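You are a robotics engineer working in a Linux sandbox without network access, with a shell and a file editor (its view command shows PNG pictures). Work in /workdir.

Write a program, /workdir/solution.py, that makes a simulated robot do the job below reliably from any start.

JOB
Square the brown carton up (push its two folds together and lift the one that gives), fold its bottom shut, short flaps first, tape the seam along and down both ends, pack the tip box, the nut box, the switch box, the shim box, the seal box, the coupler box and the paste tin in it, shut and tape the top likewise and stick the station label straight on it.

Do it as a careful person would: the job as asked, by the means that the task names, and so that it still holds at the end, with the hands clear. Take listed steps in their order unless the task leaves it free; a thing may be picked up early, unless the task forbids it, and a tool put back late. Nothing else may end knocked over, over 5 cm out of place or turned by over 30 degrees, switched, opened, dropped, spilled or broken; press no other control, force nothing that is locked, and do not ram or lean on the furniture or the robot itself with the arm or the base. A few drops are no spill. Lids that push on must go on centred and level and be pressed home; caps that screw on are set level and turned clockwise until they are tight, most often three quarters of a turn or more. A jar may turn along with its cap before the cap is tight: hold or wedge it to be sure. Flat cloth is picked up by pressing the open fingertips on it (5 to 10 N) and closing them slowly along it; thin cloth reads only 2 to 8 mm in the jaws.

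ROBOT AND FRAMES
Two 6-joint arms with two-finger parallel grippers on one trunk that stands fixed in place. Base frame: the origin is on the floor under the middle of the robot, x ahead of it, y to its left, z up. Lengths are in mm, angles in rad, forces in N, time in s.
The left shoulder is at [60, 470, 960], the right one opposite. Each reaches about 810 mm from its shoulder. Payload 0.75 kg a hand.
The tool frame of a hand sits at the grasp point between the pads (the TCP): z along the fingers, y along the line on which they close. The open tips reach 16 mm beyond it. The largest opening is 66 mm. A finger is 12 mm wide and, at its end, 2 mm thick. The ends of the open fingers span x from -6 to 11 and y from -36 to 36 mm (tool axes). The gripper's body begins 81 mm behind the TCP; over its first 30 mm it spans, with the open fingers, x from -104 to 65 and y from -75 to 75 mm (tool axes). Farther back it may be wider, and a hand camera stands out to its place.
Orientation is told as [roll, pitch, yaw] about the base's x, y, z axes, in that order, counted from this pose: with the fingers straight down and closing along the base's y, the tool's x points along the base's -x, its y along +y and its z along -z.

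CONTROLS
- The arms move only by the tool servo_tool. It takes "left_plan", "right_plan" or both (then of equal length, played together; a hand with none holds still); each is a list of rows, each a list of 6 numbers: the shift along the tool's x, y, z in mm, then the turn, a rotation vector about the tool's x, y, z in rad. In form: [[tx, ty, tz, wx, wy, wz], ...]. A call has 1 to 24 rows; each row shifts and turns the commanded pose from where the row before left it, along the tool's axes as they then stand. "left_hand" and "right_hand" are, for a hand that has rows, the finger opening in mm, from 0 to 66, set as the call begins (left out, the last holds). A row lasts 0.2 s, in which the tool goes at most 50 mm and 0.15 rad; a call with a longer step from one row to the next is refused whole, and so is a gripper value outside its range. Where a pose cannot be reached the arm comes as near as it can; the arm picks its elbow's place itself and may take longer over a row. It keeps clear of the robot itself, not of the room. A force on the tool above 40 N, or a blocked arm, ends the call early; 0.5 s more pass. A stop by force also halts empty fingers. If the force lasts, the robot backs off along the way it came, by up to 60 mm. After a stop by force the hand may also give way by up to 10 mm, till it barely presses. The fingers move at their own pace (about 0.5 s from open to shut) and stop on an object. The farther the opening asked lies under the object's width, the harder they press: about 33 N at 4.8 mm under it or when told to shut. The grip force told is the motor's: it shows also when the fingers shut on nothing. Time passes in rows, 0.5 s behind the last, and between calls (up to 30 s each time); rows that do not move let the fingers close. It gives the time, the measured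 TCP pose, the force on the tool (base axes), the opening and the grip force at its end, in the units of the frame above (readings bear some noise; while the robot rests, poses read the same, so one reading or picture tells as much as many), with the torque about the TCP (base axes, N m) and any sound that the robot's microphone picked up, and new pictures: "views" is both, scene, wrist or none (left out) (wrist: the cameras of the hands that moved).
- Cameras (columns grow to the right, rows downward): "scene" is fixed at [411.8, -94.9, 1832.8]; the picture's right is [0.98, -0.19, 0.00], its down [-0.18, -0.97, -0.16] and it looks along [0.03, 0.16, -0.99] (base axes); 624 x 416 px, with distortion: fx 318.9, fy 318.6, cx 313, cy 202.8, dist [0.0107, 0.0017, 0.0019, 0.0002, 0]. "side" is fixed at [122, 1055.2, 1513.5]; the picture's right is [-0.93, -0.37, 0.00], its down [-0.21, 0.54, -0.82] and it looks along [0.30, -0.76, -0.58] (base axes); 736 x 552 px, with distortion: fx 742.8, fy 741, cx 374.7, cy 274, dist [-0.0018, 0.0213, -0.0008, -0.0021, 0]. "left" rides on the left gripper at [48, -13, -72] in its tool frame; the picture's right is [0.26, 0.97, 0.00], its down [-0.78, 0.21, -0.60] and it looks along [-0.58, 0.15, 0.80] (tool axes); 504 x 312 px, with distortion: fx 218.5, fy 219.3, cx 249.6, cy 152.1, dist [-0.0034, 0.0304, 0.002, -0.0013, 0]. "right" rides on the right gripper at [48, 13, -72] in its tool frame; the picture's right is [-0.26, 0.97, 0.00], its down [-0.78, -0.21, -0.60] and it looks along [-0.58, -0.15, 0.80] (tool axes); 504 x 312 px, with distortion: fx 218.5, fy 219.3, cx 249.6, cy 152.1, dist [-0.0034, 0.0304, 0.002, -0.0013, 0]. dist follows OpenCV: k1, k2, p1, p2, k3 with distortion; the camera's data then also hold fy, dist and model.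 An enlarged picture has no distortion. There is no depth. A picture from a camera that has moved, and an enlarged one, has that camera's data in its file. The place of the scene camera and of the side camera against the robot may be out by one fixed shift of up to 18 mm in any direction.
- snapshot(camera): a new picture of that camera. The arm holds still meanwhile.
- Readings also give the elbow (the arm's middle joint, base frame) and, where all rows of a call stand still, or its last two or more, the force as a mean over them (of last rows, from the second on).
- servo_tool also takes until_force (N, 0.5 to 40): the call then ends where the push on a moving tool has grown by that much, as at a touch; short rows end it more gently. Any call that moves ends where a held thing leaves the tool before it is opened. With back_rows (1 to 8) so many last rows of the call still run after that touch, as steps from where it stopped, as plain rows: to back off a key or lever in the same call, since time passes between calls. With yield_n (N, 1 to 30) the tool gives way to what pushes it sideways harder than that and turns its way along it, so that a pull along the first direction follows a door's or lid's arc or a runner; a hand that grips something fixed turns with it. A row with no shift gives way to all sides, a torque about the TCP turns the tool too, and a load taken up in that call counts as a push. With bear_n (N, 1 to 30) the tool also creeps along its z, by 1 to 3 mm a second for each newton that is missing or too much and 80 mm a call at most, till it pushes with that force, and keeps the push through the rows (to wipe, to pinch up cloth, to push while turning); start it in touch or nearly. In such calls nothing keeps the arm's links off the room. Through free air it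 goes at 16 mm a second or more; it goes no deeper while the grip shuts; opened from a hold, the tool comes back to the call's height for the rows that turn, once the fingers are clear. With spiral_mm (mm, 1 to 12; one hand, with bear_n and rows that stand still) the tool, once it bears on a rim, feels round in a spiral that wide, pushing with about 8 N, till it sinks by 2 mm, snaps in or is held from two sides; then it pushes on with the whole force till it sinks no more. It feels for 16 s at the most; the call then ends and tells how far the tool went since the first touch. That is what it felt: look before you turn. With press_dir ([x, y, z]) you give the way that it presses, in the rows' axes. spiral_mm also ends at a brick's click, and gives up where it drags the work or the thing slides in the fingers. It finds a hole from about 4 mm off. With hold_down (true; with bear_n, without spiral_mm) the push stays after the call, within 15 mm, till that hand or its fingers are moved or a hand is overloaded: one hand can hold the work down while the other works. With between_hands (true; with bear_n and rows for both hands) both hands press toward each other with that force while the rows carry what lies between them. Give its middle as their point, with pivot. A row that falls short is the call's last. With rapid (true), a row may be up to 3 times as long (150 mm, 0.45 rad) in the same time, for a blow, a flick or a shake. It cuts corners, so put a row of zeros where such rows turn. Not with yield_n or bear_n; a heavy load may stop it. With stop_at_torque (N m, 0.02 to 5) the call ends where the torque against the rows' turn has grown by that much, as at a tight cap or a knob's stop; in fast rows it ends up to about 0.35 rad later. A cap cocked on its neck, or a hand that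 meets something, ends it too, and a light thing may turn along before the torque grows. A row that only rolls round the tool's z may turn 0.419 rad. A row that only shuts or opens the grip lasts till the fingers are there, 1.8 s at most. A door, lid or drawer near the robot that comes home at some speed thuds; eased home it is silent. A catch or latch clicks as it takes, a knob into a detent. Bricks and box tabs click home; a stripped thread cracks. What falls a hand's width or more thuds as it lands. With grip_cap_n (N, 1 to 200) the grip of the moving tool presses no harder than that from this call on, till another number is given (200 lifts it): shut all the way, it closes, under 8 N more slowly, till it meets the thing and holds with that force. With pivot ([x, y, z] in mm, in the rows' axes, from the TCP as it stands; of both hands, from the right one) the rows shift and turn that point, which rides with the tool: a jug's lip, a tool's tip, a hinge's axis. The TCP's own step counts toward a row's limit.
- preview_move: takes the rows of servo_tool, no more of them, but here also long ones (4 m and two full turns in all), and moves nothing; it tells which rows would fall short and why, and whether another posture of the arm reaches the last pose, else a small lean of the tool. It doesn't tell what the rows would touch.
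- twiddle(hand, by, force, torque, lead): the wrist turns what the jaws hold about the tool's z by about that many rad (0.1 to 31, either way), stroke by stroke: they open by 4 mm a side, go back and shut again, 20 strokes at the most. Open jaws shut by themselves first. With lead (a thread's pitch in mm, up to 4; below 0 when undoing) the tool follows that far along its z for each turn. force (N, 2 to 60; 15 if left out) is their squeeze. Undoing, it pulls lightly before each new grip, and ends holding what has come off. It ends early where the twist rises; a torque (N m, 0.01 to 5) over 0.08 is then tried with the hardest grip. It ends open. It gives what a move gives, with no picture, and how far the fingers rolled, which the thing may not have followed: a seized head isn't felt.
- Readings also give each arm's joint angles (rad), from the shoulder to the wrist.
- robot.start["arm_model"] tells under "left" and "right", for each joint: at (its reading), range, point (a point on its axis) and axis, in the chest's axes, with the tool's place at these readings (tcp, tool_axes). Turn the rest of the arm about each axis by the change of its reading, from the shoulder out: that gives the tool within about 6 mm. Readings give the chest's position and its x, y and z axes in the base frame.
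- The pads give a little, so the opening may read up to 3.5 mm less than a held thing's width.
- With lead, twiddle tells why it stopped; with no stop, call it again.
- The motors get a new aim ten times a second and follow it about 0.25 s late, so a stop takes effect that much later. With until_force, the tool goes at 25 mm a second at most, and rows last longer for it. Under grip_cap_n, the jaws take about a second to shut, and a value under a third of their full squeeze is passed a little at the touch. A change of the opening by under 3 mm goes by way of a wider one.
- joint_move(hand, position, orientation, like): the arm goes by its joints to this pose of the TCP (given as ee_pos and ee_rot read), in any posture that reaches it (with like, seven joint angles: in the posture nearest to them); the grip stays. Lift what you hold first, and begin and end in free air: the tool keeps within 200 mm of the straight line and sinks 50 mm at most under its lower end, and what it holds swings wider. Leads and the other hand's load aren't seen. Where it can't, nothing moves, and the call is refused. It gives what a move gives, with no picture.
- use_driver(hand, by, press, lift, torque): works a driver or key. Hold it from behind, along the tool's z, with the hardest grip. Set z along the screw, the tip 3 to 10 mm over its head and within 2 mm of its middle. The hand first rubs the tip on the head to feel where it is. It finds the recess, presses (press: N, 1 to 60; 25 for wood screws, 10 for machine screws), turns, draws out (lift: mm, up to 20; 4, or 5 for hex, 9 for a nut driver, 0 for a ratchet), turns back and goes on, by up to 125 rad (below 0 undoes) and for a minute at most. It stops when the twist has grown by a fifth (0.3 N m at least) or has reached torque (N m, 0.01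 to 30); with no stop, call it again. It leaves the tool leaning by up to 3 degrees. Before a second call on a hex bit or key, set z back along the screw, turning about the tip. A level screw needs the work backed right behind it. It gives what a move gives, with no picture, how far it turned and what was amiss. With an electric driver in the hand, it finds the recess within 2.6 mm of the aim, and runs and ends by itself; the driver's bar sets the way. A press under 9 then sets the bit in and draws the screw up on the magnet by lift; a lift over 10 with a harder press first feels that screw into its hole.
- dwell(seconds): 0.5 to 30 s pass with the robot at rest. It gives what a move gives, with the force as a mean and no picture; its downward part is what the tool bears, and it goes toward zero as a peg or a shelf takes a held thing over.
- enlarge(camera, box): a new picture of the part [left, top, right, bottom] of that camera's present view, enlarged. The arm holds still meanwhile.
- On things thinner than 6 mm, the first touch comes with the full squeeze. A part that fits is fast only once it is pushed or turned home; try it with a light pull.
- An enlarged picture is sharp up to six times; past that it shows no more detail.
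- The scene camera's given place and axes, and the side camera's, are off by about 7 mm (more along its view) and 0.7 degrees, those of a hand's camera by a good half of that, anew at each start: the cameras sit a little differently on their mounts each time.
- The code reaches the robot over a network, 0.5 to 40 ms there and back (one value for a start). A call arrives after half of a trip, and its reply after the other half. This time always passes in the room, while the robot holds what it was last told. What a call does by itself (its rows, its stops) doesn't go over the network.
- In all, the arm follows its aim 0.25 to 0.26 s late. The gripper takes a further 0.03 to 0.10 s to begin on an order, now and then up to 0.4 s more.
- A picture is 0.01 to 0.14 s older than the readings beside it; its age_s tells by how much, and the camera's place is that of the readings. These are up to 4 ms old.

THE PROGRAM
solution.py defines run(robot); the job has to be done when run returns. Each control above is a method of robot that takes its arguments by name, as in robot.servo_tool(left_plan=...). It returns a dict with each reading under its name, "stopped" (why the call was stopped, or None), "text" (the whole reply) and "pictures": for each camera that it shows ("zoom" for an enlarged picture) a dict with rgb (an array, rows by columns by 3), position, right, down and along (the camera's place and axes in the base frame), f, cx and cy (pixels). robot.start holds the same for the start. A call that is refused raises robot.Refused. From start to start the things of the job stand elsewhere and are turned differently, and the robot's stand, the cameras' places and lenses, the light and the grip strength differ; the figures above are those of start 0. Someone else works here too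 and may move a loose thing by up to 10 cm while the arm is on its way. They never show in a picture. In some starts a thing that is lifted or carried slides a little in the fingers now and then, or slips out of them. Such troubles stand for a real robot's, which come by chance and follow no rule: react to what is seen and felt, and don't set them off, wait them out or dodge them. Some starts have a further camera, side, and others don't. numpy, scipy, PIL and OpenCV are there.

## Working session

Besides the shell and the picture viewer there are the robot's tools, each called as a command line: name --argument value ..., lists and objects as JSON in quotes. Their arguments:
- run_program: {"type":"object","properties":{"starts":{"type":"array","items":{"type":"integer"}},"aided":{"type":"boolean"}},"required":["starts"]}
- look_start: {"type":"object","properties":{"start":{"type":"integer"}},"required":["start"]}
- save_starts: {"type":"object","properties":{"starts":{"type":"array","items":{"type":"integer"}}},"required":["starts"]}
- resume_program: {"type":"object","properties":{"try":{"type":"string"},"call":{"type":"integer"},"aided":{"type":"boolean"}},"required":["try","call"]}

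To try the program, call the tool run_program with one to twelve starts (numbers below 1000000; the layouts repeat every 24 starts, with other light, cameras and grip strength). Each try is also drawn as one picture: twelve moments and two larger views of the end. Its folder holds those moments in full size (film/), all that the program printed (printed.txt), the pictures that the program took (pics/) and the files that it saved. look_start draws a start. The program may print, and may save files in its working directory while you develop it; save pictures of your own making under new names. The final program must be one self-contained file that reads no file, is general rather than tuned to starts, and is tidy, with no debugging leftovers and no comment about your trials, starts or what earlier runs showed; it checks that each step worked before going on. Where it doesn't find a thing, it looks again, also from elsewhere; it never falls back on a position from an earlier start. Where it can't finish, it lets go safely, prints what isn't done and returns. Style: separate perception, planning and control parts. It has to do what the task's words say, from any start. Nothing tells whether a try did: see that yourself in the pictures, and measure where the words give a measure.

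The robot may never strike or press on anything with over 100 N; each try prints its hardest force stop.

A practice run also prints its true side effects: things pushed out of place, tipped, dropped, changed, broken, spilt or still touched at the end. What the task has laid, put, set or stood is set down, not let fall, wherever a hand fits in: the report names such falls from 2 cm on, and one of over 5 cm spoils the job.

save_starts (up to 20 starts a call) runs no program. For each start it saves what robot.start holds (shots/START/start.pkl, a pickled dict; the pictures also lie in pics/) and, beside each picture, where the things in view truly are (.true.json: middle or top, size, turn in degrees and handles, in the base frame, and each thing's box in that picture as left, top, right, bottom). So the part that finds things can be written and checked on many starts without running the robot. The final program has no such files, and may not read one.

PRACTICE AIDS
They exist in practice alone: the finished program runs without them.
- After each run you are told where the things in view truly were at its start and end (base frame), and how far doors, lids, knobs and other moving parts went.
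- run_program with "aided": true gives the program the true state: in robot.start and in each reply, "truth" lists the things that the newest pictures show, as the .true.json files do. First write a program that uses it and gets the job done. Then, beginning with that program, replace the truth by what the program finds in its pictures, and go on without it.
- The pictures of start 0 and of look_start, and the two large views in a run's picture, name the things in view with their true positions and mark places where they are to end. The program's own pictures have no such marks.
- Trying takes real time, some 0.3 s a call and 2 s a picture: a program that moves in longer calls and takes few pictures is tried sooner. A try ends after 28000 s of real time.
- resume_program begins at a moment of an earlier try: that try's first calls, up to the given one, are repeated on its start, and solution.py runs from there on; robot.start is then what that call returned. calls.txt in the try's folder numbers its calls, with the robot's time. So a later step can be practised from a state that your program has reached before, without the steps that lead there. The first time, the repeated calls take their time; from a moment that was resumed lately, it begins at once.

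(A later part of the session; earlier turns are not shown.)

```bash
cd /workdir && cat src/see.py
```

```text
# ---------------------------------------------------------------------------
# Perception
# ---------------------------------------------------------------------------

# Hues against the table's grey: red minus blue, and green minus the mean of both, over their sum.
HUES = {'brown': (0.18, 0.0), 'orange': (0.33, -0.04), 'yellow': (0.3, 0.08), 'red': (0.33, -0.15),
        'blue': (-0.25, -0.04), 'green': (-0.01, 0.16), 'pale': (0.045, 0.0)}


class Camera:
    """A camera's place on its mount, and what is measured of its errors."""

    def __init__(self, name, data, arm=None):
        self.name, self.arm, self.data = name, arm, data
        axes = Rotation.from_matrix(np.column_stack([data['right'], data['down'], data['along']])).as_matrix()
        self.mount = vec(*data['position']), axes
        if arm:
            self.mount = compose(inverse(arm.pose), self.mount)
        self.error = np.zeros(6)    # shift (mm) and turn (rad) in its own axes
        self.grey = None            # how it sees the table

    def pose(self, joints=None):
        pose = compose(self.mount, (self.error[:3], rot_exp(self.error[3:])))
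        return compose(self.arm.pose_at(self.arm.joints if joints is None else joints), pose) if self.arm else pose


class Picture:
    """A picture, with where it was taken from and where the arms were."""

    def __init__(self, camera, data, arms=()):
        self.camera, self.rgb = camera, np.asarray(data['rgb'], np.float32)
        self.joints = camera.arm and camera.arm.joints
        self.focal, self.centre = vec(data['f'], data.get('fy', data['f'])), vec(data['cx'], data['cy'])
        self.distortion = data.get('dist', np.zeros(5))
        self.spheres = [arm_spheres(arm, arm.joints) for arm in arms]
        self.layers = {}

    @property
    def eye(self):
        return self.camera.pose(self.joints)[0]

    def project(self, points):
        place, axes = self.camera.pose(self.joints)
        local = (points - place) @ axes
        x, y = np.moveaxis(local[..., :2] / np.maximum(local[..., 2:], 1), -1, 0).clip(-2, 2)
        k1, k2, p1, p2, _ = self.distortion
        r2 = x * x + y * y
        gain = 1 + k1 * r2 + k2 * r2 * r2 + 2 * p1 * y + 2 * p2 * x
        return np.stack([x * gain + p2 * r2, y * gain + p1 * r2], -1) * self.focal + self.centre

    def hidden(self, points, margin=4.0):
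        """Which of the points an arm hides."""
        eye = self.eye
        rays, result = points - eye, np.zeros(len(points), bool)
        for centres, radii in self.spheres:
            depth = unit(rays) @ (centres - eye).T
            off = ((centres - eye) ** 2).sum(1) - depth ** 2
            result |= ((off < (radii + margin) ** 2) & (depth > 25 + radii)
                       & (depth < np.linalg.norm(rays, axis=1)[:, None] + radii)).any(1)
        return result

    def layer(self, colour):
        """How much of that colour each pixel has; it drops by about 1 across a clear edge."""
        if self.camera.grey is None:
            self.camera.grey = table_grey([self])
        if colour not in self.layers:
            red, green, blue = np.moveaxis(cv2.GaussianBlur(self.rgb, (0, 0), 0.7) / self.camera.grey, -1, 0)
            if colour == 'white':
                layer = np.log(np.minimum(np.minimum(red, green), blue) + 0.1) / 0.35
            elif colour == 'dark':
                layer = -np.log(np.maximum(np.maximum(red, green), blue) + 0.1) / 0.35
            else:
                hue = (red - blue + 1j * (green - (red + blue) / 2)) / (red + green + blue + 0.15)
                hue /= complex(*HUES[colour])
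                layer = (np.minimum(hue.real, 2.3 - hue.real).clip(0, 1)
                         - 2.5 * np.maximum(np.abs(hue.imag) - 0.015 / np.hypot(*HUES[colour]), 0)).clip(0, 1)
            self.layers[colour] = layer.astype(np.float32)
        return self.layers[colour]

    def sample(self, image, pixels):
        return map_coordinates(image, [pixels[..., 1], pixels[..., 0]], order=1, cval=np.nan)

    def colours(self, points):
        """The colours at those of the points that are in sight."""
        pixels = self.project(points[~self.hidden(points)])
        colours = np.stack([self.sample(self.rgb[..., k], pixels) for k in range(3)], -1)
        return colours[~np.isnan(colours[:, 0])]


def level_grid(centre, half_x, half_y, step):
    x, y = np.meshgrid(*(np.arange(-half, half + step / 2, step) for half in (half_x, half_y)), indexing='ij')
    return centre + np.stack([x, y, 0 * x], -1)


def table_grey(pictures):
    """The colour of the table in these pictures."""
    spots = level_grid(vec(500, 0, TABLE), 170, 540, 15).reshape(-1, 3)
    colours = np.vstack([vec(150, 150, 150), *(picture.colours(spots) for picture in pictures)])
    return np.median(colours[(np.ptp(colours, axis=1) < 0.25 * colours.mean(1)) & (colours.mean(1) > 60)], axis=0)


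Edges = namedtuple('Edges', 'parts points pixels across tried')


def find_edges(picture, blocks, marks, reach):
    """Looks across each mark, so many pixels to both sides, for the place where its colour ends."""
    places = blocks.world(marks.parts, marks.points)
    pixels = picture.project(places)
    along = picture.project(places + np.cross(unit(places - picture.eye), marks.normals)) - pixels
    across = unit(along[:, ::-1] * (1, -1) + 1e-9)
    width = int(2 * max(2.5, reach / 4))
    offsets = np.arange(-2 * reach - width, 2 * reach + width + 1) / 2
    profile = picture.sample(picture.layer(marks.colour), pixels[:, None] + across[:, None] * offsets[:, None])
    kernel = np.sign(np.arange(width, -width - 1, -1)) / width
    drops = np.nan_to_num(np.lib.stride_tricks.sliding_window_view(profile, len(kernel), axis=1) @ kernel, nan=-1)
    offsets = offsets[width:-width]
    best = (drops - 0.15 * np.abs(offsets) / reach).argmax(1)
    peak = drops[np.arange(len(best)), best]
    weights = np.maximum(drops - 0.7 * peak[:, None], 0) * (np.abs(offsets - offsets[best, None]) <= width / 3)
    shift = (weights * offsets).sum(1) / (weights.sum(1) + 1e-9) - 0.25
    tried = ~picture.hidden(places) & (drops[:, len(offsets) // 2] != -1)
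    found = tried & (peak > 0.3)
    return Edges(marks.parts[found], marks.points[found], (pixels + across * shift[:, None])[found], across[found],
                 tried.sum())


def adjust(thing, pictures, unknowns, reaches):
    """Fits the unknowns, pairs of an array and its spreads, so that the thing's marks meet the pictures' edges.

    Gives the share of the marks in sight that then lie on an edge, and their number.
    """
    starts = [values.copy() for values, _ in unknowns]
    free = [np.flatnonzero(spreads) for _, spreads in unknowns]

    def misses(steps):
        for (values, spreads), start, index, part in zip(unknowns, starts, free,
                                                         np.split(steps, np.cumsum([len(i) for i in free]))):
            values[index] = start[index] + part * np.asarray(spreads)[index]
        blocks = Blocks(thing.blocks())
        return np.concatenate([((picture.project(blocks.world(e.parts, e.points)) - e.pixels) * e.across).sum(1)
                               for picture, e in edges])

    steps = np.zeros(sum(map(len, free)))
    for reach in reaches:
        edges = [(picture, find_edges(picture, Blocks(thing.blocks()), marks, reach))
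                 for picture in pictures for marks in thing.marks(picture.eye)]
        miss, scale = misses(steps), max(1.0, reach / 4)
        slopes = np.array([misses(steps + probe) - miss for probe in np.eye(len(steps)) * 0.01]).T / 0.01
        change = np.zeros(len(steps))
        for soft in (3, 2, 1, 1, 1, 1):
            weights = 1 / (scale ** 2 + ((miss + slopes @ change) / soft) ** 2)
            change = -np.linalg.solve(slopes.T * weights @ slopes + np.eye(len(steps)),
                                      slopes.T @ (weights * miss) + steps)
        steps += change
        miss = misses(steps)
    met = (np.abs(miss) < 2).sum()
    return met / max(1, sum(e.tried for _, e in edges)), met


def search(thing, picture, span, taken=()):
    """Moves a thing, by up to span along x and y, and turns it to where its marks fit the picture best."""
    eye, start, yaws, step, layouts = picture.eye, thing.state.copy(), thing.YAWS, thing.GRID, []
    for yaw in yaws:
        thing.state[2] = start[2] + yaw
        blocks = Blocks(thing.blocks())
        layouts.append([(marks.colour, blocks.world(*marks[:2]) + marks.normals * step * vec(-1.2, 1.2)[:, None, None])
                        for marks in thing.marks(eye)])
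    centre = vec(*start[:2], layouts[0][0][1][..., 2].mean())
    layouts = [[(colour, np.rint((eye + (p - eye) * (centre[2] - eye[2]) / (p - eye)[..., 2:] - centre)[..., :2]
                                 / step).astype(int)) for colour, p in layout] for layout in layouts]
    pad, half = max(np.abs(cells).max() for layout in layouts for _, cells in layout), span // step
    pixels = picture.project(level_grid(centre, (half + pad) * step, (half + pad) * step, step))
    views = {colour: picture.sample(picture.layer(colour), pixels) for colour, _ in layouts[0]}
    scores = np.zeros((len(yaws), 2 * half + 1, 2 * half + 1), np.float32)
    for score, layout in zip(scores, layouts):
        pairs = [(colour, pair + pad) for colour, cells in layout for pair in cells.swapaxes(0, 1)]
        pairs = pairs[::len(pairs) // 80 + 1]
        for colour, pair in pairs:
            inner, outer = (views[colour][i:i + score.shape[0], j:j + score.shape[1]] for i, j in pair)
            score += np.nan_to_num(inner - outer).clip(-0.3, 1) / len(pairs)
    places = level_grid(centre, half * step, half * step, step)[..., :2]
    scores -= 0.05 * (np.linalg.norm(places - start[:2], axis=2) / span + np.abs(yaws)[:, None, None] / 60)
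    for other in taken:
        scores[:, np.linalg.norm(places - other.state[:2], axis=2) < 35] = -1
    turned, i, j = np.unravel_index(scores.argmax(), scores.shape)
    thing.state[:3] = *places[i, j], start[2] + yaws[turned]


def table_edge(picture):
    """The x of the table's near edge."""
    grid = level_grid(vec(300, 0, TABLE), 130, 480, 2)[:, ::6]
    light = picture.sample(picture.layer('white'), picture.project(grid)).clip(-1.2, 0)
    return grid[2 + np.nan_to_num(light[4:] - light[:-4]).mean(1).argmax(), 0, 0]


class Eyes:
    """Takes pictures and finds the things in them."""

    def __init__(self, rig):
        self.rig = rig
        self.cameras = {name: Camera(name, rig.robot.start['pictures'][name], rig.arms.get(name))
                        for name in ('scene', *HANDS)}

    def picture(self, name, centre=None, radius=None):
        """A new picture: enlarged round a place, where that is given and in view."""
        camera, robot = self.cameras[name], self.rig.robot
        if centre is not None:
            whole = Picture(camera, camera.data)
            size = whole.focal * radius / max((centre - whole.eye) @ camera.pose()[1][:, 2], 1)
            box = (whole.project(centre) + [-size, size]).clip(0, whole.rgb.shape[1::-1]).astype(int)
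            if np.ptp(box, axis=0).min() > 30:
                data = robot.enlarge(camera=name, box=box.ravel().tolist())['pictures']['zoom']
                return Picture(camera, data, self.rig.arms.values())
        return Picture(camera, robot.snapshot(camera=name)['pictures'][name], self.rig.arms.values())

    def locate(self, thing, cameras=('scene',), span=110, taken=()):
        """Looks for a thing round where it is thought to be, and updates it if it is seen."""
        pictures = [self.picture(name, thing.middle, thing.VIEW + span - 110) for name in cameras]
        best, needed = None, 0.6
        for guess in [copy.deepcopy(thing)] + thing.variants() * thing.upset:
            search(guess, pictures[0], span, taken)
            views = pictures.copy()
            if np.linalg.norm(guess.state[:2] - thing.state[:2]) > 50:
                views[0] = self.picture(cameras[0], guess.middle, guess.VIEW)
            share, count = adjust(guess, views, [(guess.state, guess.spreads)], guess.REACHES)
            if share > needed and count >= 15:
                best, needed = guess, share + 0.03
        if best:
            vars(thing).update(vars(best), upset=False)
        return bool(best)

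    def measure_hold(self, gun):
        """Measures, from the other hand, how the tape gun sits in the jaws. Tells whether it was seen there."""
        before, picture = gun.hold.copy(), self.picture('left', gun.blocks()[0][0], 130)
        picture.spheres = []
        share, count = adjust(gun, [picture], [(gun.hold, (8, 0, 4, 5))], (30, 20, 12, 6, 4, 3))
        if share > 0.3 and count >= 15:
            return True
        gun.hold[:] = before
        return False

    def calibrate(self, carton, pictures):
        """Measures the errors of the arms and the cameras from many pictures of the flat carton."""
        errors = [(self.cameras['scene'].error, (6, 6, 10, 0.01, 0.01, 0.01))]
        for name, arm in self.rig.arms.items():
            camera = self.cameras[name]
            camera.grey = table_grey([picture for picture in pictures if picture.camera is camera])
            errors += [(arm.zero, np.radians([1.5, 0.8, 0.8, 3, 1.5, 3])), (arm.base, (3, 3, 3)),
                       (camera.error, (3, 3, 7, 0.007, 0.007, 0.007))]
        if adjust(carton, pictures, [(carton.state, (20, 20, 3)), *errors], (40, 30, 20, 12, 6, 3, 3))[0] > 0.7:
            return True
        for values, _ in errors:
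            values[:] = 0
        return False
```

```bash
cd /workdir && cat src/plan.py
```

```text
# ---------------------------------------------------------------------------
# Planning
# ---------------------------------------------------------------------------

# The table top, the robot's platform and the feet of its arms.
FURNITURE = [(vec(*centre), np.eye(3), vec(*half)) for centre, half in (
    ((700, 0, TABLE - 100), (480, 900, 100)), ((0, 0, 803), (180, 620, 30)),
    ((60, 470, 900), (70, 70, 90)), ((60, -470, 900), (70, 70, 90)))]

# Stages of taping: the roller's place along and above the seam, and the gun's tilt.
WALL, SEAM = Carton.END + Gun.ROLLER, Gun.ROLLER - 1
GUN_READY = -160, -44, 7
UP_TAIL = [(-WALL, up, tilt) for up, tilt in ((-45, 6), (-34, 7), (-24, 8), (-17, 9), (-12, 10), (-8, 12))]
FIRST_HALF = [(-111, SEAM, 12), (-109, SEAM, 12), (-60, SEAM, 8), (10, SEAM, 0)]
SECOND_HALF = [(65, SEAM, 12), (114, SEAM, 12)]
DOWN_HEAD = [(WALL, up, tilt) for up, tilt in ((-8, 52), (-20, 54), (-32, 55), (-46, 55), (-52, 55), (-58, 55))]

BENCH = vec(395, -60, 150)      # the carton's place and yaw at which both arms get at its flaps best

Plan = namedtuple('Plan', 'score way track')


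class Planner:
    """Chooses ways for the arms that keep them clear of the things, of each other and of their limits."""

    def __init__(self, arms):
        self.arms = list(arms)
        self.things = []
        self.random = np.random.default_rng(0)

    def obstacles(self, without=(), extra=()):
        things = [thing for thing in self.things if not thing.arm and thing not in without]
        return Blocks([*FURNITURE, *extra, *(block for thing in things for block in thing.blocks())])

    def beside(self, thing, extra=()):
        """What else stands on the table."""
        return Blocks([*extra, *(block for other in self.things if other is not thing for block in other.blocks())])

    def partner(self, arm):
        """The spheres of the other arm."""
        other, = (a for a in self.arms if a is not arm)
        return arm_spheres(other, other.joints)

    @staticmethod
    def clearance(arm, joints, blocks, partner=None, opening=None, touching=False):
        """The least distance of an arm from the blocks, the other arm and itself."""
        centres, radii = arm_spheres(arm, joints, opening)
        loose = slice(FINGERTIPS * touching, -4)
        distances = [blocks.distance(centres[loose]) - radii[loose],
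                     cdist(centres[:-13], centres[-10:]) - radii[:-13, None] - radii[-10:] + 12]
        if partner is not None:
            distances.append(cdist(centres, partner[0]) - radii[:, None] - partner[1] - 8)
        return min(d.min() for d in distances)

    def rate(self, arm, joints, poses, scenes, partner=None, opening=None, touching=True):
        """How good a way is, from 0 (just possible) to 1, and its track of joint angles."""
        track = arm.trace(joints, poses)
        if track is None:
            return -np.inf, None
        margins = [arm.slack(track) / 0.25, (0.62 - np.abs(np.diff(track, axis=0)).max()) / 0.3,
                   np.abs(track[:, 4]).min() / 0.25]
        places = np.array([arm.pose_at(q)[0] for q in track])
        room = [self.clearance(arm, arm.nearest(pose, track[np.linalg.norm(places - pose[0], axis=1).argmin()]),
                               blocks, partner, opening, touching)
                for pose, blocks in zip(poses, scenes if isinstance(scenes, list) else itertools.repeat(scenes))]
        margins = np.minimum([*margins, min(room) / 10], 1)
        return 0.7 * margins.min() + 0.3 * margins.mean() * (margins.min() > 0), track

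    def choose(self, arm, grasp, stages, options, scenes, like=None, **how):
        """The best plan for going through the poses grasp(*stage, **option).

        options lists each parameter's values, the preferred ones first. The arm may
        begin in either posture, unless like gives joint angles to keep near to.
        """
        best = Plan(-np.inf, None, None)
        for ranks in sorted(itertools.product(*(range(len(values)) for values in options.values())), key=sum):
            cost = 0.04 * sum(ranks)
            if best.score > 0.96 - cost:
                break
            way = functools.partial(grasp, **{key: options[key][rank] for key, rank in zip(options, ranks)})
            if any(max(map(arm.slack, arm.postures(way(*stages[end]))), default=-1) < 0.02 for end in (0, -1)):
                continue
            poses = [way(*stage) for stage in stages]
            postures = arm.postures(poses[0])
            for joints in postures if like is None else [min(postures, key=lambda q: np.abs(q - like).sum())]:
                score, track = self.rate(arm, joints, poses, scenes, **how)
                score -= cost + 0.004 * np.abs(joints - arm.joints).sum()
                best = max(best, Plan(score, way, track), key=lambda plan: plan.score)
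        return best

    def bench(self, carton, gun, arm, edge):
        """The place and yaw to which the carton can slide so that the tape gun has the easiest run along it."""
        def strain(place):
            return max(taping_reach(carton.moved(*place), gun, arm), 535) + np.linalg.norm((place - BENCH) / (5, 5, 2))

        hand = compose(gun.pose, (vec(-275, 34.5, 0), np.eye(3))) + (vec(35, 80, 30),)
        others = self.beside(carton, [hand])
        xs = max(375, edge + 110) + np.arange(0, 61, 15)
        for place in sorted(itertools.product(xs, range(-130, -39, 10), range(135, 156, 5)), key=strain):
            if all(others.distance(carton.footprint(pose)).min() > 14 * share
                   for pose, share in carriage(carton, *place, 0)[:1:-1]):
                return place
        raise Failed('there is no room for taping')

    def free_place(self, thing, slides, ease):
        """A copy of a thing after the least of the slides (x, y, yaw) that leaves it clear and easy to work on."""
        others = self.beside(thing)
        for slide in sorted(slides, key=lambda slide: np.linalg.norm(np.multiply(slide, (1, 1, 5)))):
            way = [thing.moved(*thing.state[:3] + np.multiply(slide, share)) for share in (0, 0.5, 1)]
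            first, middle, last = (others.distance(stop.footprint()).min() for stop in way)
            if last > 8 and middle > min(first, 0) and ease(way[-1]) > 0.45:
                return way[-1]
        raise Failed(f'there is no room round the {thing.name}')

    def retreat(self, arm):
        """A pose by which a hand comes away from what it is near to, or None if it is in free air or has no way."""
        blocks, partner = self.obstacles(), self.partner(arm)
        room, back = self.clearance(arm, arm.joints, blocks, partner), -arm.target[1][:, 2]
        for way in (back, unit(back + EZ), EZ) if room < 25 else ():
            pose = shifted(arm.target, way * 60)
            track = arm.trace(arm.goal, [pose])
            if track is not None and all(self.clearance(arm, q, blocks, partner) > min(room - 3, 5) for q in track):
                return pose
        return None

    def route(self, arm, goal, opening=None):
        """Joint angles by which an arm can swing to the goal through free air, or None."""
        blocks, partner, start = self.obstacles(), self.partner(arm), arm.joints
        ends = [(q, self.clearance(arm, q, blocks, partner, opening)) for q in (start, goal)]

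        def free(a, b):
            for joints in np.linspace(a, b, 3 + int(self.sweep(a, b) / 20))[1:]:
                need = min(30, *(room - 3 + 0.15 * self.sweep(q, joints) for q, room in ends))
                if arm.slack(joints) < -0.1 or self.clearance(arm, joints, blocks, partner, opening) < need:
                    return False
            return True

        lifts = sorted(itertools.product((0, 0.15, 0.3, 0.5, 0.8), repeat=2), key=lambda k: sum(k) + np.count_nonzero(k))
        detours = [[q - vec(0, k, 0, 0, 0, 0) for q, k in zip((start, goal), lift) if k] for lift in lifts]
        noise = self.random.normal(size=(150, 2, 6)) * vec(0.25, 0.3, 0.3, 0.3, 0.4, 0.3)
        detours += [list(np.array([start, goal]) + n - vec(0, 0.4, 0, 0, 0, 0)) for n in noise]
        for detour in detours:
            stops = [start, *detour, goal]
            if all(arm.slack(q) > 0 for q in detour) and all(map(free, stops, stops[1:])):
                return [q for a, b in zip(stops, stops[1:]) for q in self.split(arm, a, b)]
        return None

    @staticmethod
    def sweep(a, b):
        """About how far the hand's parts go between two postures."""
        return np.linalg.norm((b - a) * vec(550, 550, 450, 200, 220, 120))

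    def split(self, arm, a, b):
        """Cuts a swing into pieces that keep near enough to a straight line for the robot to take them as they are."""
        first, middle, last = (arm.pose_at(q)[0] for q in (a, (a + b) / 2, b))
        if np.linalg.norm(middle - (first + last) / 2) < 150 and middle[2] > min(first[2], last[2]) - 30:
            return [b]
        return self.split(arm, a, (a + b) / 2) + self.split(arm, (a + b) / 2, b)


def swept(arm, track, opening=None):
    """The spheres of an arm all along a track."""
    return tuple(map(np.concatenate, zip(*(arm_spheres(arm, joints, opening) for joints in track[::2]))))


def raised(arm, height):
    """The arm's target lifted to that height, and drawn in as far as its reach needs."""
    place, axes = arm.target
    wrist = vec(*place[:2], height) - axes[:, 2] * arm.HAND - arm.shoulder
    share = min(1, np.sqrt(560 ** 2 - wrist[2] ** 2) / np.hypot(*wrist[:2]))
    return vec(*(place[:2] + wrist[:2] * (share - 1)), height), axes


def drawn_back(pose, distance):
    return shifted(pose, -pose[1][:, 2] * distance)


def taping_reach(carton, gun, arm):
    """How far the wrist has to go from the shoulder to tape a carton that stands so."""
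    wrists = [drawn_back(roll_gun(carton, gun, *stage), arm.HAND)[0] for stage in UP_TAIL + DOWN_HEAD]
    return np.linalg.norm(wrists - arm.shoulder, axis=1).max()


def viewpoints(arm, place):
    """Postures, as unlike as can be, from which an arm's camera sees a place."""
    for toward, down, roll, wrist in ((0, 30, 135, 0), (120, 30, 135, 0), (90, 30, -135, 0), (60, 30, 135, 1),
                                      (90, 30, 90, 1), (60, 50, 0, 1), (120, 30, 135, 1), (0, 50, 0, 1)):
        postures = arm.postures(tip_at(place, aim(toward * arm.sign, down, roll * arm.sign), (-70, -12 * arm.sign, 250)))
        if postures and arm.slack(postures[wrist]) > 0:
            yield postures[wrist]


def carriage(carton, x, y, yaw, roll):
    """The carton's poses on its way to a new place, each with the share of the way that is done."""
    start, (old_yaw, old_roll), way = carton.pose, carton.state[[2, carton.ROLL]], []
    for share in np.linspace(0, 1, 7):
        axes = turn(EZ, old_yaw + (yaw - old_yaw) * share) @ turn(EX, old_roll + roll * share)
        place = vec(*(start[0][:2] * (1 - share) + vec(x, y) * share), carton.rest_height(axes))
        way.append(((place + EZ * (20 if roll else 3), axes), share))
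    return [(start, 0), *way, ((place, axes), 1)]


# The ways in which a hand meets a thing. Each gives a tool pose; the planner chooses the keyword parameters.

def press_top(thing, up, *, side, lean):
    """Fingertips on the middle of a thing's top."""
    x, y, z = thing.pose[0]
    return tip_at((x, y, 2 * z - TABLE + up), aim(thing.state[2] + side, 90 - lean))


def stop_fold(carton, inward, up, lean, *, along):
    """Shut fingers standing on the table at the lying carton's left fold."""
    place, axes = carton.pose
    fold = (carton.LENGTH + carton.WIDTH * cosd(carton.state[carton.SKEW])) / 2
    spot = vec(*place[:2], TABLE + up) + axes @ vec(fold + 11 - inward, 0, along)
    return tip_at(spot, aim(carton.state[2], 90 + lean))


def fork_fold(carton, skew, inward, up=0.0, *, along):
    """Open jaws with the lower tip at the lying carton's right fold, as that rises to the given angle."""
    place, axes = carton.pose
    hinge = (carton.WIDTH * cosd(carton.state[carton.SKEW]) - carton.LENGTH) / 2
    skew = max(skew, carton.state[carton.SKEW] - 2)
    spot = vec(hinge + inward - carton.WIDTH * cosd(skew), carton.THICK + up + carton.WIDTH * sind(skew), along)
    hand = aim(carton.state[2], np.interp(skew, (0, 15, 45, 95, 135), (75, 72, 60, 60, 45)), 90)
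    return tip_at(vec(*place[:2], TABLE) + axes @ spot, hand, (0, -31, TIP))


def hold_wall(side, pose, share, off=0.0, up=0.0, *, spin, first, last):
    """Open fingertips, both on a short wall. The hand's slant goes from first to last on the way."""
    out, slant = EX * (2 - side), first + (last - first) * share
    hand = np.column_stack([np.cross(out, EZ), EZ, -out]) @ turn(EZ, spin) @ turn(EY, slant)
    spot = out * (Carton.LENGTH / 2 + Carton.THICK + off + 5.5 * sind(abs(slant)))
    return shifted(compose(pose, tip_at(spot, hand)), EZ * up)


def touch_wall(side, pose, share, off=0.0, up=0.0, *, spin, out, first, last):
    """Shut fingertips on a short wall.

    On the way, the wrist's outward lean runs through out, and its lean to the near side goes from first to last.
    """
    hand = leaning(spin, np.interp(share, (0.6, 1), out) * (2 - side), first + (last - first) * share)
    spot = vec((2 - side) * (Carton.LENGTH / 2 + Carton.THICK + 1 + off + 5.5 * abs(hand[0, 0])), 0, 10)
    return shifted(compose(pose, tip_at(spot, hand)), EZ * up)


def on_flap(carton, side, angle, along, reach, off, hand):
    """Shut fingertips on the outside of a flap, so far from its hinge."""
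    place, axes = carton.hinge(side, angle)
    along *= np.sign(axes[:2, 0].sum())
    spot = place + axes @ vec(along, 2.5 + 5.5 * abs(hand[:, 0] @ axes[:, 1]) + off, reach)
    return compose(carton.pose, tip_at(spot, hand))


def push_short(carton, side, angle, off=0.0, *, spin, out, near):
    """Fingertips that follow a short flap down. They near its hinge, so that the hand stays clear of the long flaps."""
    out = np.interp(angle, (0, 90, 135), (out + 30, out + 12, out))
    reach = np.interp(angle, (50, 110), (62, 27))
    return on_flap(carton, side, angle, 0, reach, off, leaning(spin, out * (2 - side), near))


def pinch_far(carton, angle, back=0.0, *, pitch):
    """Jaws on the head end of the far flap."""
    place, axes = carton.hinge(FAR, angle)
    return compose(carton.pose, tip_at(place + axes @ vec(-92 - back, 0, 60), turn(-EX, angle) @ aim(180, pitch)))


def wedge_shorts(carton, up, *, pitch):
    """Open fingers in the gap between the short flaps, which their backs hold down."""
    spot = vec(0, -12 + max(0, up - 30) / 2, Carton.HINGE[HEAD] + up)
    return compose(carton.pose, tip_at(spot, aim(-90, pitch)))


def push_near(carton, angle, off=0.0, *, toward):
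    """Fingertips that follow the near flap down."""
    return on_flap(carton, NEAR, angle, -10, 66, off, aim(toward, 25 + angle / 6))


def straddle(carton, angle, off=0.0, *, pitch):
    """Open fingertips that bring the far flap down and end on both sides of the seam."""
    return shifted(on_flap(carton, FAR, angle, 65, 60, off, aim(180, pitch)), carton.pose[1][:, 1] * 27)


def hold_far(carton, up, *, toward, pitch):
    """Open fingertips on the shut far flap, clear of the tape's way."""
    return compose(carton.pose, tip_at((10, -62, Carton.TOP + 5.5 * cosd(pitch) + up), aim(toward, pitch)))


def roll_gun(carton, gun, along, up, tilt, twist=0.0):
    """The gun nose down over the seam, its roller so far along it and above it, its handle tilted ahead.

    It is canted a little, so that pressing seats its tail in the palm. The hand is tilted
    further by the twist that the handle takes in the jaws when the roller is pressed sideways.
    """
    axes = turn(EY, tilt) @ np.column_stack([-EZ, -EX, EY]) @ turn(EY, 1)
    grip = tip_at(gun.hold[:3], turn(EZ, twist) @ gun.grip[1])
    return compose(compose(carton.pose, (vec(along, 0, Carton.TOP + up), axes)), grip)


def pick_gun(gun, up, *, askew, ahead=0):
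    """Jaws on the gun's handle, at its place on the table or a little ahead of it."""
    spot = gun.hold[:3] + vec(ahead + max(0, up - 35) / 2, 0, up)
    return compose(gun.home, tip_at(spot, aim(askew, max(gun.hold[3], gun.HOLD[3]), 180)))


def carry_gun(gun, carton, share, *, height, swerve):
    """The gun between its place and the carton. The jaws stay level, and its weight keeps its tail in the palm."""
    first, last = (drawn_back(pose, Arm.HAND)[0] for pose in (compose(gun.home, gun.grip),
                                                             roll_gun(carton, gun, *GUN_READY)))
    wrist = last + (first + (90, -swerve, 0) - last) * (1 - share ** vec(1, 2, 1))
    wrist[2] = np.interp(share, (0.7, 1), (height, last[2]))
    yaw, pitch = np.interp(share, (0, 0.8), (-20, carton.state[2] - 270)), np.interp(share, (0.6, 1), (55, 90))
    axes = turn(EZ, yaw) @ turn(EY, pitch) @ turn(EZ, GUN_READY[2] * share ** 2)
    return tip_at(wrist, axes @ gun.grip[1], -EZ * Arm.HAND)


def pick_good(good, up, *, spin):
    """Jaws across a good on the table."""
    return compose((good.home[0] + EZ * up, turn(EZ, good.state[2] + spin)), good.grip)


def stow_good(carton, good, up, out=0.0):
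    """A held good with its lowest edge so far above the carton's floor, and the hand's body between the long flaps."""
    along, _, tilt = good.slot
    axes = turn(EX, tilt)
    body = axes @ drawn_back(good.grip, 88)[0]
    spot = vec(along, np.sign(tilt) * (out - 2) - body[1], np.abs(axes[2]) @ good.size / 2 - Carton.FLOOR + up)
    return compose(compose(carton.pose, (spot, axes)), good.grip)


def pinch_label(label, ahead, up, *, askew, roll, pitch=35):
    """Jaws, one above the other, on the label's end, which they bend up."""
    spot = Label.PINCH + vec(ahead, 0, up)
    return compose(label.home, tip_at(spot, turn(EY, pitch) @ aim(askew, 0, roll)))


def lay_label(carton, ahead, up, *, side, spin, **grip):
    """The same, over the label's place on the carton."""
    label = Label()
    label.lie_on(carton, side, spin)
    return pinch_label(label, ahead, up, **grip)


def dab_label(label, along, up, *, spin, lean):
    """Open fingertips across the stuck label."""
    return compose(label.home, tip_at((along, 0, up), leaning(spin, lean, 0)))
```

```bash
cd /workdir && sed -n 1,340p src/job.py
```

```text
# ---------------------------------------------------------------------------
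# The job
# ---------------------------------------------------------------------------

PARKED = vec(-0.3, -0.5, 2.0, 0, 1.2, 0)
HANGING = vec(0.4, 0, 1.7, 0, 1.4, -2.4)     # the right arm, about, with the tape gun hanging from it
NO_PUSH = np.zeros(3)
ASKEW = (0, -5, 5, -9, 9)
SHARES = np.linspace(0, 1, 9)
ALONG_FOLD = dict(along=(0, -18, 18, -36, 36))


class Job:
    """The steps of the job, and what they know of the things."""

    def __init__(self, robot):
        self.rig = Rig(robot)
        self.left, self.right = self.rig.left, self.rig.right
        self.eyes = Eyes(self.rig)
        self.planner = Planner(self.rig.arms.values())
        self.carton, self.gun, self.feeder, self.label = Carton(), Gun(), Feeder(), Label()
        self.goods = packing_list()
        self.edge = None        # the table's near edge
        self.gun_place = None   # where the gun was taken from, until it is back
        self.laying = None      # the plan for laying the label, once that has left the feeder
        self.hidden = None      # a thing that the hands hide in the present step
        self.touched = None     # the thing that the hands have gone to work on in the present step

    def steps(self):
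        def closing(end):
            return [(f'folding the short {end} flaps', self.fold_short_flaps),
                    ('turning the carton to the tape gun', self.present),
                    (f'folding the long {end} flaps', self.fold_long_flaps),
                    ('fetching the tape gun', self.fetch_gun),
                    (f'taping the {end}', self.tape),
                    ('putting the tape gun back', self.return_gun)]

        return [('finding the things', self.survey),
                ('squaring the carton up', self.square),
                ('standing it on its top', self.stand),
                *closing('bottom'),
                ('sliding the carton back', self.slide_back),
                ('turning it over', self.turn_over),
                *((f'packing the {good.name}', functools.partial(self.pack, good)) for good in self.goods),
                *closing('top'),
                ('sticking the label on', self.stick_label),
                ('pressing the label down', self.press_label),
                ('having the label straight', self.check_label)]

    # Mishaps

    def attempt(self, name, step, tries=8):
        """Does a step, and again after a mishap. Each step goes on from the state that it finds."""
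        self.hidden = self.touched = None
        for count in range(tries):
            try:
                if count:
                    self.recover()
                return step()
            except (Failed, self.rig.robot.Refused) as failure:
                print(f'While {name}: {failure}')
        raise Failed(name)

    def recover(self):
        """Takes note of what has slipped, brings the hands into free air and finds the things in work again."""
        for arm in self.rig.arms.values():
            if arm.lost:
                self.touched = arm.held
                arm.held.state[:2] = (arm.held.state[:2] + arm.held.pose[0][:2]) / 2
                arm.take(None)
            if not arm.steady:
                self.withdraw(arm)
        if self.touched and not self.touched.arm:
            self.touched.upset, self.touched = True, None
        self.carton.let_go()
        if self.edge and not self.look() and not self.left.steady:
            self.find(self.carton)
        for thing in self.planner.things[1:]:
            if thing.upset:
                self.find(thing)

    def withdraw(self, arm):
        self.rig.go(arm, arm.target, push=NO_PUSH)
        if arm.opening < 12 and not arm.held:
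            self.rig.grip(arm, 14)
        for _ in range(3):
            pose = self.planner.retreat(arm)
            if pose:
                self.rig.go(arm, pose, speed=80)

    def give_up(self):
        """Sets down what the hands hold and takes them out of the way, as far as that can be done."""
        self.left.steady = False
        for action in (self.recover, self.return_gun, self.return_good, lambda: self.park(self.left, self.right)):
            with contextlib.suppress(Failed, self.rig.robot.Refused):
                action()

    # Moving about and looking

    def travel(self, arm, joints, opening=None):
        if opening not in (None, arm.asked):
            self.rig.grip(arm, opening)
        for _ in range(3):
            route = self.planner.route(arm, joints)
            if route and all(self.rig.swing(arm, stop) for stop in route):
                return
        raise Failed(f'the {arm.name} arm has no free way')

    def park(self, *arms):
        for arm in arms:
            if np.abs(arm.joints - PARKED).max() > 0.1:
                self.travel(arm, PARKED)

    def plan(self, arm, grasp, stages, options, scenes=None, **how):
        plan = self.planner.choose(arm, grasp, stages, options, scenes or self.planner.obstacles(), **how)
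        if plan.score < -0.6:
            raise Failed(f'the {arm.name} hand has no room to work')
        return plan

    def approach(self, arm, opening, grasp, stages, options, scenes=None, **how):
        """Plans a grasp, takes the arm to its first stage and gives the chosen way."""
        plan = self.plan(arm, grasp, stages, options, scenes, opening=opening, **how)
        self.travel(arm, plan.track[0], opening)
        return plan.way

    def around(self, carton=None, pose=None):
        """The obstacles with the carton in another state or pose, or without it."""
        return self.planner.obstacles([self.carton], carton.blocks(pose) if carton else ())

    def locate(self, thing, cameras, span=110):
        others = [good for good in self.goods if good is not thing and good in self.planner.things]
        return self.eyes.locate(thing, cameras, span, others if thing in self.goods else ())

    def look(self, *hands):
        """Measures the carton without moving the arms. Tells whether it was seen."""
        return self.locate(self.carton, ('scene', *hands))

    def find(self, thing, span=110):
        """Finds a thing with the scene camera or, with the arms out of the way, from several sides."""
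        if not thing.upset and self.locate(thing, ['scene'], span):
            return
        self.park(*(arm for arm in (self.left, self.right) if not arm.busy))
        if self.locate(thing, ['scene'], span + 120):
            return
        arm = self.left if thing.state[1] > 0 else self.right
        for joints in viewpoints(arm, thing.middle + EZ * 50):
            if not arm.busy and self.planner.route(arm, joints):
                self.travel(arm, joints)
                if self.locate(thing, [arm.name], span + 60):
                    return
        raise Failed(f'the {thing.name} is not to be seen')

    def confirm(self, thing, *views):
        """Measures a thing again just before the hands touch it. Raises Failed if they have to begin anew."""
        before = thing.pose
        if not any(self.locate(thing, view) for view in views or [['scene']]) and self.hidden is not thing:
            self.hidden = thing
            self.find(thing)
            raise Failed(f'the {thing.name} was out of sight')
        distance, angle = gap(before, thing.pose)
        if distance > 15 or angle > 0.15:
            raise Failed(f'the {thing.name} has been moved')
        self.touched = thing

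    def drag(self, arm, opening, thing, goal):
        """Slides a thing over the table to where its copy goal is, with the fingertips on its top."""
        press = self.approach(arm, opening, press_top, [(thing, 50), (thing, 0), (goal, 0), (goal, 50)],
                              dict(side=(0, -45, 90, -90, 180), lean=(10, 20, 30)))
        self.confirm(thing, ['scene'], [arm.name])
        self.rig.go(arm, press(thing, 0), speed=60)
        self.rig.go(arm, [press(thing, -2), press(goal, -2)], push=-6 * EZ, speed=60)
        self.rig.go(arm, [press(goal, 0), press(goal, 90)], push=NO_PUSH)
        thing.state[:] = goal.state
        self.find(thing)

    # The steps

    def survey(self):
        self.rig.move(raised(self.left, 1100), raised(self.right, 1100))
        self.park(self.left, self.right)
        overview = self.eyes.picture('scene', vec(450, 0, TABLE), 560)
        overview.camera.grey = table_grey([overview])
        things = [self.carton, self.gun, self.feeder, *self.goods]
        self.planner.things = []
        for thing in things:
            self.find(thing, 130 if thing is self.carton else 220)
            self.planner.things.append(thing)
        board = Board()
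        if self.eyes.locate(board, span=160):
            self.planner.things.append(board)
        pictures = [self.eyes.picture('scene', self.carton.middle, self.carton.VIEW)]
        believed = overview.camera.pose()
        for arm in (self.left, self.right):
            for joints in viewpoints(arm, self.carton.middle):
                self.travel(arm, joints)
                pictures.append(self.eyes.picture(arm.name))
            self.park(arm)
        self.confirm(self.carton)
        if not self.eyes.calibrate(self.carton, pictures):
            raise Failed('the cameras do not agree on the carton')
        correction = compose(overview.camera.pose(), inverse(believed))
        for thing in self.planner.things[1:]:
            thing.state[:2] = compose(correction, thing.pose)[0][:2]
        for thing in things[1:]:
            self.find(thing)
        self.edge = table_edge(overview)

    def fold_plans(self, carton):
        """The plans of both hands for opening the flat carton."""
        return (self.planner.choose(self.left, functools.partial(stop_fold, carton),
                                    [(0, 80, 25), (0, 1, 25), (30, 1, 30)], ALONG_FOLD, self.around(), opening=0),
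                self.planner.choose(self.right, functools.partial(fork_fold, carton),
                                    [(0, -10, 110), (0, -10, -3), (15, 0), *((a, -25) for a in range(45, 136, 30))],
                                    ALONG_FOLD, self.around(), opening=62))

    def square(self):
        """Pushes the folds together, lifts the right one and bends the carton well past square, so that it stays."""
        rig, left, right, carton = self.rig, self.left, self.right, self.carton

        def ease(carton):
            return min(plan.score for plan in self.fold_plans(carton))

        if carton.state[carton.SKEW] > 75:
            return
        for _ in range(2):
            if ease(carton) < 0.2:
                slides = itertools.product(range(-25, 76, 25), range(-24, 25, 12), (0, -6, 6))
                self.drag(right, 66, carton, self.planner.free_place(carton, slides, ease))
        plans = self.fold_plans(carton)
        if ease(carton) < -0.6:
            raise Failed('there is no room round the carton')
        self.travel(left, plans[0].track[0], 0)
        self.travel(right, plans[1].track[0], 62)
        stop, fork = (plan.way for plan in plans)
        self.confirm(carton)
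        rig.move([stop(0, 80, 25), stop(0, 20, 25)], [fork(0, -10, 110), fork(0, -10, 60)])
        rig.move(stop(0, 1, 25), fork(0, -10, -7), speed=60)
        up = 1.5 + right.give[2]
        rig.go(right, fork(0, -10, up), speed=40)
        up -= right.give[2]
        rig.go(right, [fork(0, -8, up), fork(0, 2, up)], speed=40)
        line = unit((stop(0, 0, 25)[0] - fork(0, 0)[0]) * (1, 1, 0))
        rig.move(left.target, right.target, speed=40, push=dict(left=-18 * line, right=18 * line))
        rig.go(right, fork(10, 3), speed=50)
        rig.move([left.target] * 2, [fork(20, 3), fork(30, 3)], speed=60, push=dict(left=-9 * line, right=9 * line))
        rise = ((40, 0, 25), (50, 8, 25), (60, 16, 26), (70, 24, 28), (82, 30, 30))     # angle, slide, lean
        rig.move([stop(slide, 3, lean) for _, slide, lean in rise], [fork(a, 3 - slide) for a, slide, _ in rise],
                 speed=60, push=dict(left=-5 * line, right=5 * line - 2 * EZ))
        rig.go(right, right.target, push=3.5 * line - 15 * EZ)
        rig.move([stop(15, 18, 30), stop(-10, 70, 30)], [fork(88, -27), fork(97, -27)], speed=80,
                 push=dict(left=NO_PUSH, right=3 * line - 12 * EZ))
        rig.go(left, stop(-110, 160, 25))
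        rig.go(right, [fork(a, -27) for a in range(107, 136, 7)], push=line - 5 * EZ, speed=70)
        rig.pause(10)
        rig.go(right, [fork(a, -27) for a in range(135, 89, -9)], push=-5 * EZ, speed=70)
        rig.go(right, [right.target, drawn_back(right.target, 80)], push=NO_PUSH, speed=60)
        carton.state[:2] += line[:2] * (85 * cosd(carton.state[carton.SKEW]) - 43)
        carton.state[carton.SKEW] = 90
        if not self.look('left') or carton.state[carton.SKEW] < 70:
            raise Failed('the carton did not stay open')

    def carry(self, x, y, yaw, roll=0, force=5.0):
        """Takes the carton between both hands to another place: sliding it, or rolling it about its length."""
        rig, carton = self.rig, self.carton
        if roll:
            grasp, opening, leans = hold_wall, 56, (0, 15, -15, 30, -30, 42, -42)
            options = dict(spin=(90, -90, 135, -135, 45, -45), first=leans, last=leans)
        else:
            grasp, opening, leans = touch_wall, 0, (0, 20, -20, 40, -40)
            options = dict(spin=(0, 180), out=((45, 45), (60, 60), (35, 35), (60, 35)), first=leans, last=leans)
        stages = carriage(carton, x, y, yaw, roll)
        stages = [(*stages[0], 25, 20), *stages, (*stages[-1], 25, 20)]
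        scenes = [self.around(carton, stage[0]) for stage in stages]
        holds = [self.approach(arm, opening, functools.partial(grasp, side), stages, options, scenes)
                 for arm, side in ((self.left, HEAD), (self.right, TAIL))]
        self.confirm(carton)
        stages = carriage(carton, x, y, yaw, roll)

        def move(*stages, squeeze=0.0, **how):
            ways = [[hold(*stage) for stage in stages] for hold in holds]
            inward = unit(ways[1][len(stages) // 2][0] - ways[0][len(stages) // 2][0]) * squeeze
            rig.move(*ways, push=dict(left=inward, right=-inward), **how)

        move((*stages[0], 14))
        move(stages[0], speed=50)
        move(stages[0], squeeze=force)
        try:
            for first in (1, 5):
                move(*stages[first:first + 4], squeeze=force, speed=130)
        finally:
            (place, axes), done = min(stages, key=lambda stage: np.dot(gap(holds[1](*stage), rig.right.pose), (1, 99)))
            carton.state[carton.SKEW] = 90
            carton.rest_at(*place[:2], azimuth(axes[:, 0]), round((carton.state[carton.ROLL] + roll * done) / 90) * 90)
        move(stages[-1], speed=50)
        move((*stages[-1], 12), (*stages[-1], 25, 20), speed=80)
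        self.find(carton)

    def present(self):
        carton, packed = self.carton, self.carton.lower.any()
        for reach in (575, 585, 595):
            self.carry(*self.planner.bench(carton, self.gun, self.right, self.edge), force=16 if packed else 5)
            if taping_reach(carton, self.gun, self.right) < reach:
                return
        raise Failed('the carton stands too far off')

    def stand(self):
        if self.carton.state[Carton.ROLL]:
            self.carry(max(400, self.edge + 100), 35, 92, 90)

    def slide_back(self):
        self.carry(max(375, self.edge + 100), 20, 92)

    def turn_over(self):
        if self.carton.flaps.any():
            self.carry(max(400, self.edge + 88), 65, 92, 180 - self.carton.state[Carton.ROLL])

    def fold_short_flaps(self):
        """Folds both short flaps at once, so that the carton stays put, and past level, so that they stay down."""
        rig, carton = self.rig, self.carton
        angles = np.linspace(0, 135, 8)
        stages = [(0, 20), *zip(angles)]
        scenes = [self.around(carton.folded(carton.flaps[FAR], a, carton.flaps[NEAR], a)) for a, *_ in stages]
        options = dict(spin=(0, 180), out=(32, 28), near=(0, 10))
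        right = self.plan(self.right, functools.partial(push_short, carton, TAIL), stages, options, scenes, opening=0)
        left = self.plan(self.left, functools.partial(push_short, carton, HEAD), stages, options, scenes, opening=0,
                         partner=swept(self.right, right.track, 0))
        self.travel(self.left, left.track[0], 0)
        self.travel(self.right, right.track[0], 0)
        self.confirm(carton)

        def move(*stages, **how):
            rig.move(*([plan.way(*stage) for stage in stages] for plan in (left, right)), **how)

        move((0, 20), *zip(angles[:4]), speed=90)
        carton.flaps[[HEAD, TAIL]] = 78
        move(*zip(angles[4:]), speed=60, push=dict(left=-6 * EZ, right=-6 * EZ))
        rig.pause(8)
        move(*zip(angles[:2:-1]), (angles[2], 10), push=dict(left=NO_PUSH, right=NO_PUSH))
        if not self.look(*HANDS):
            self.find(carton)
```

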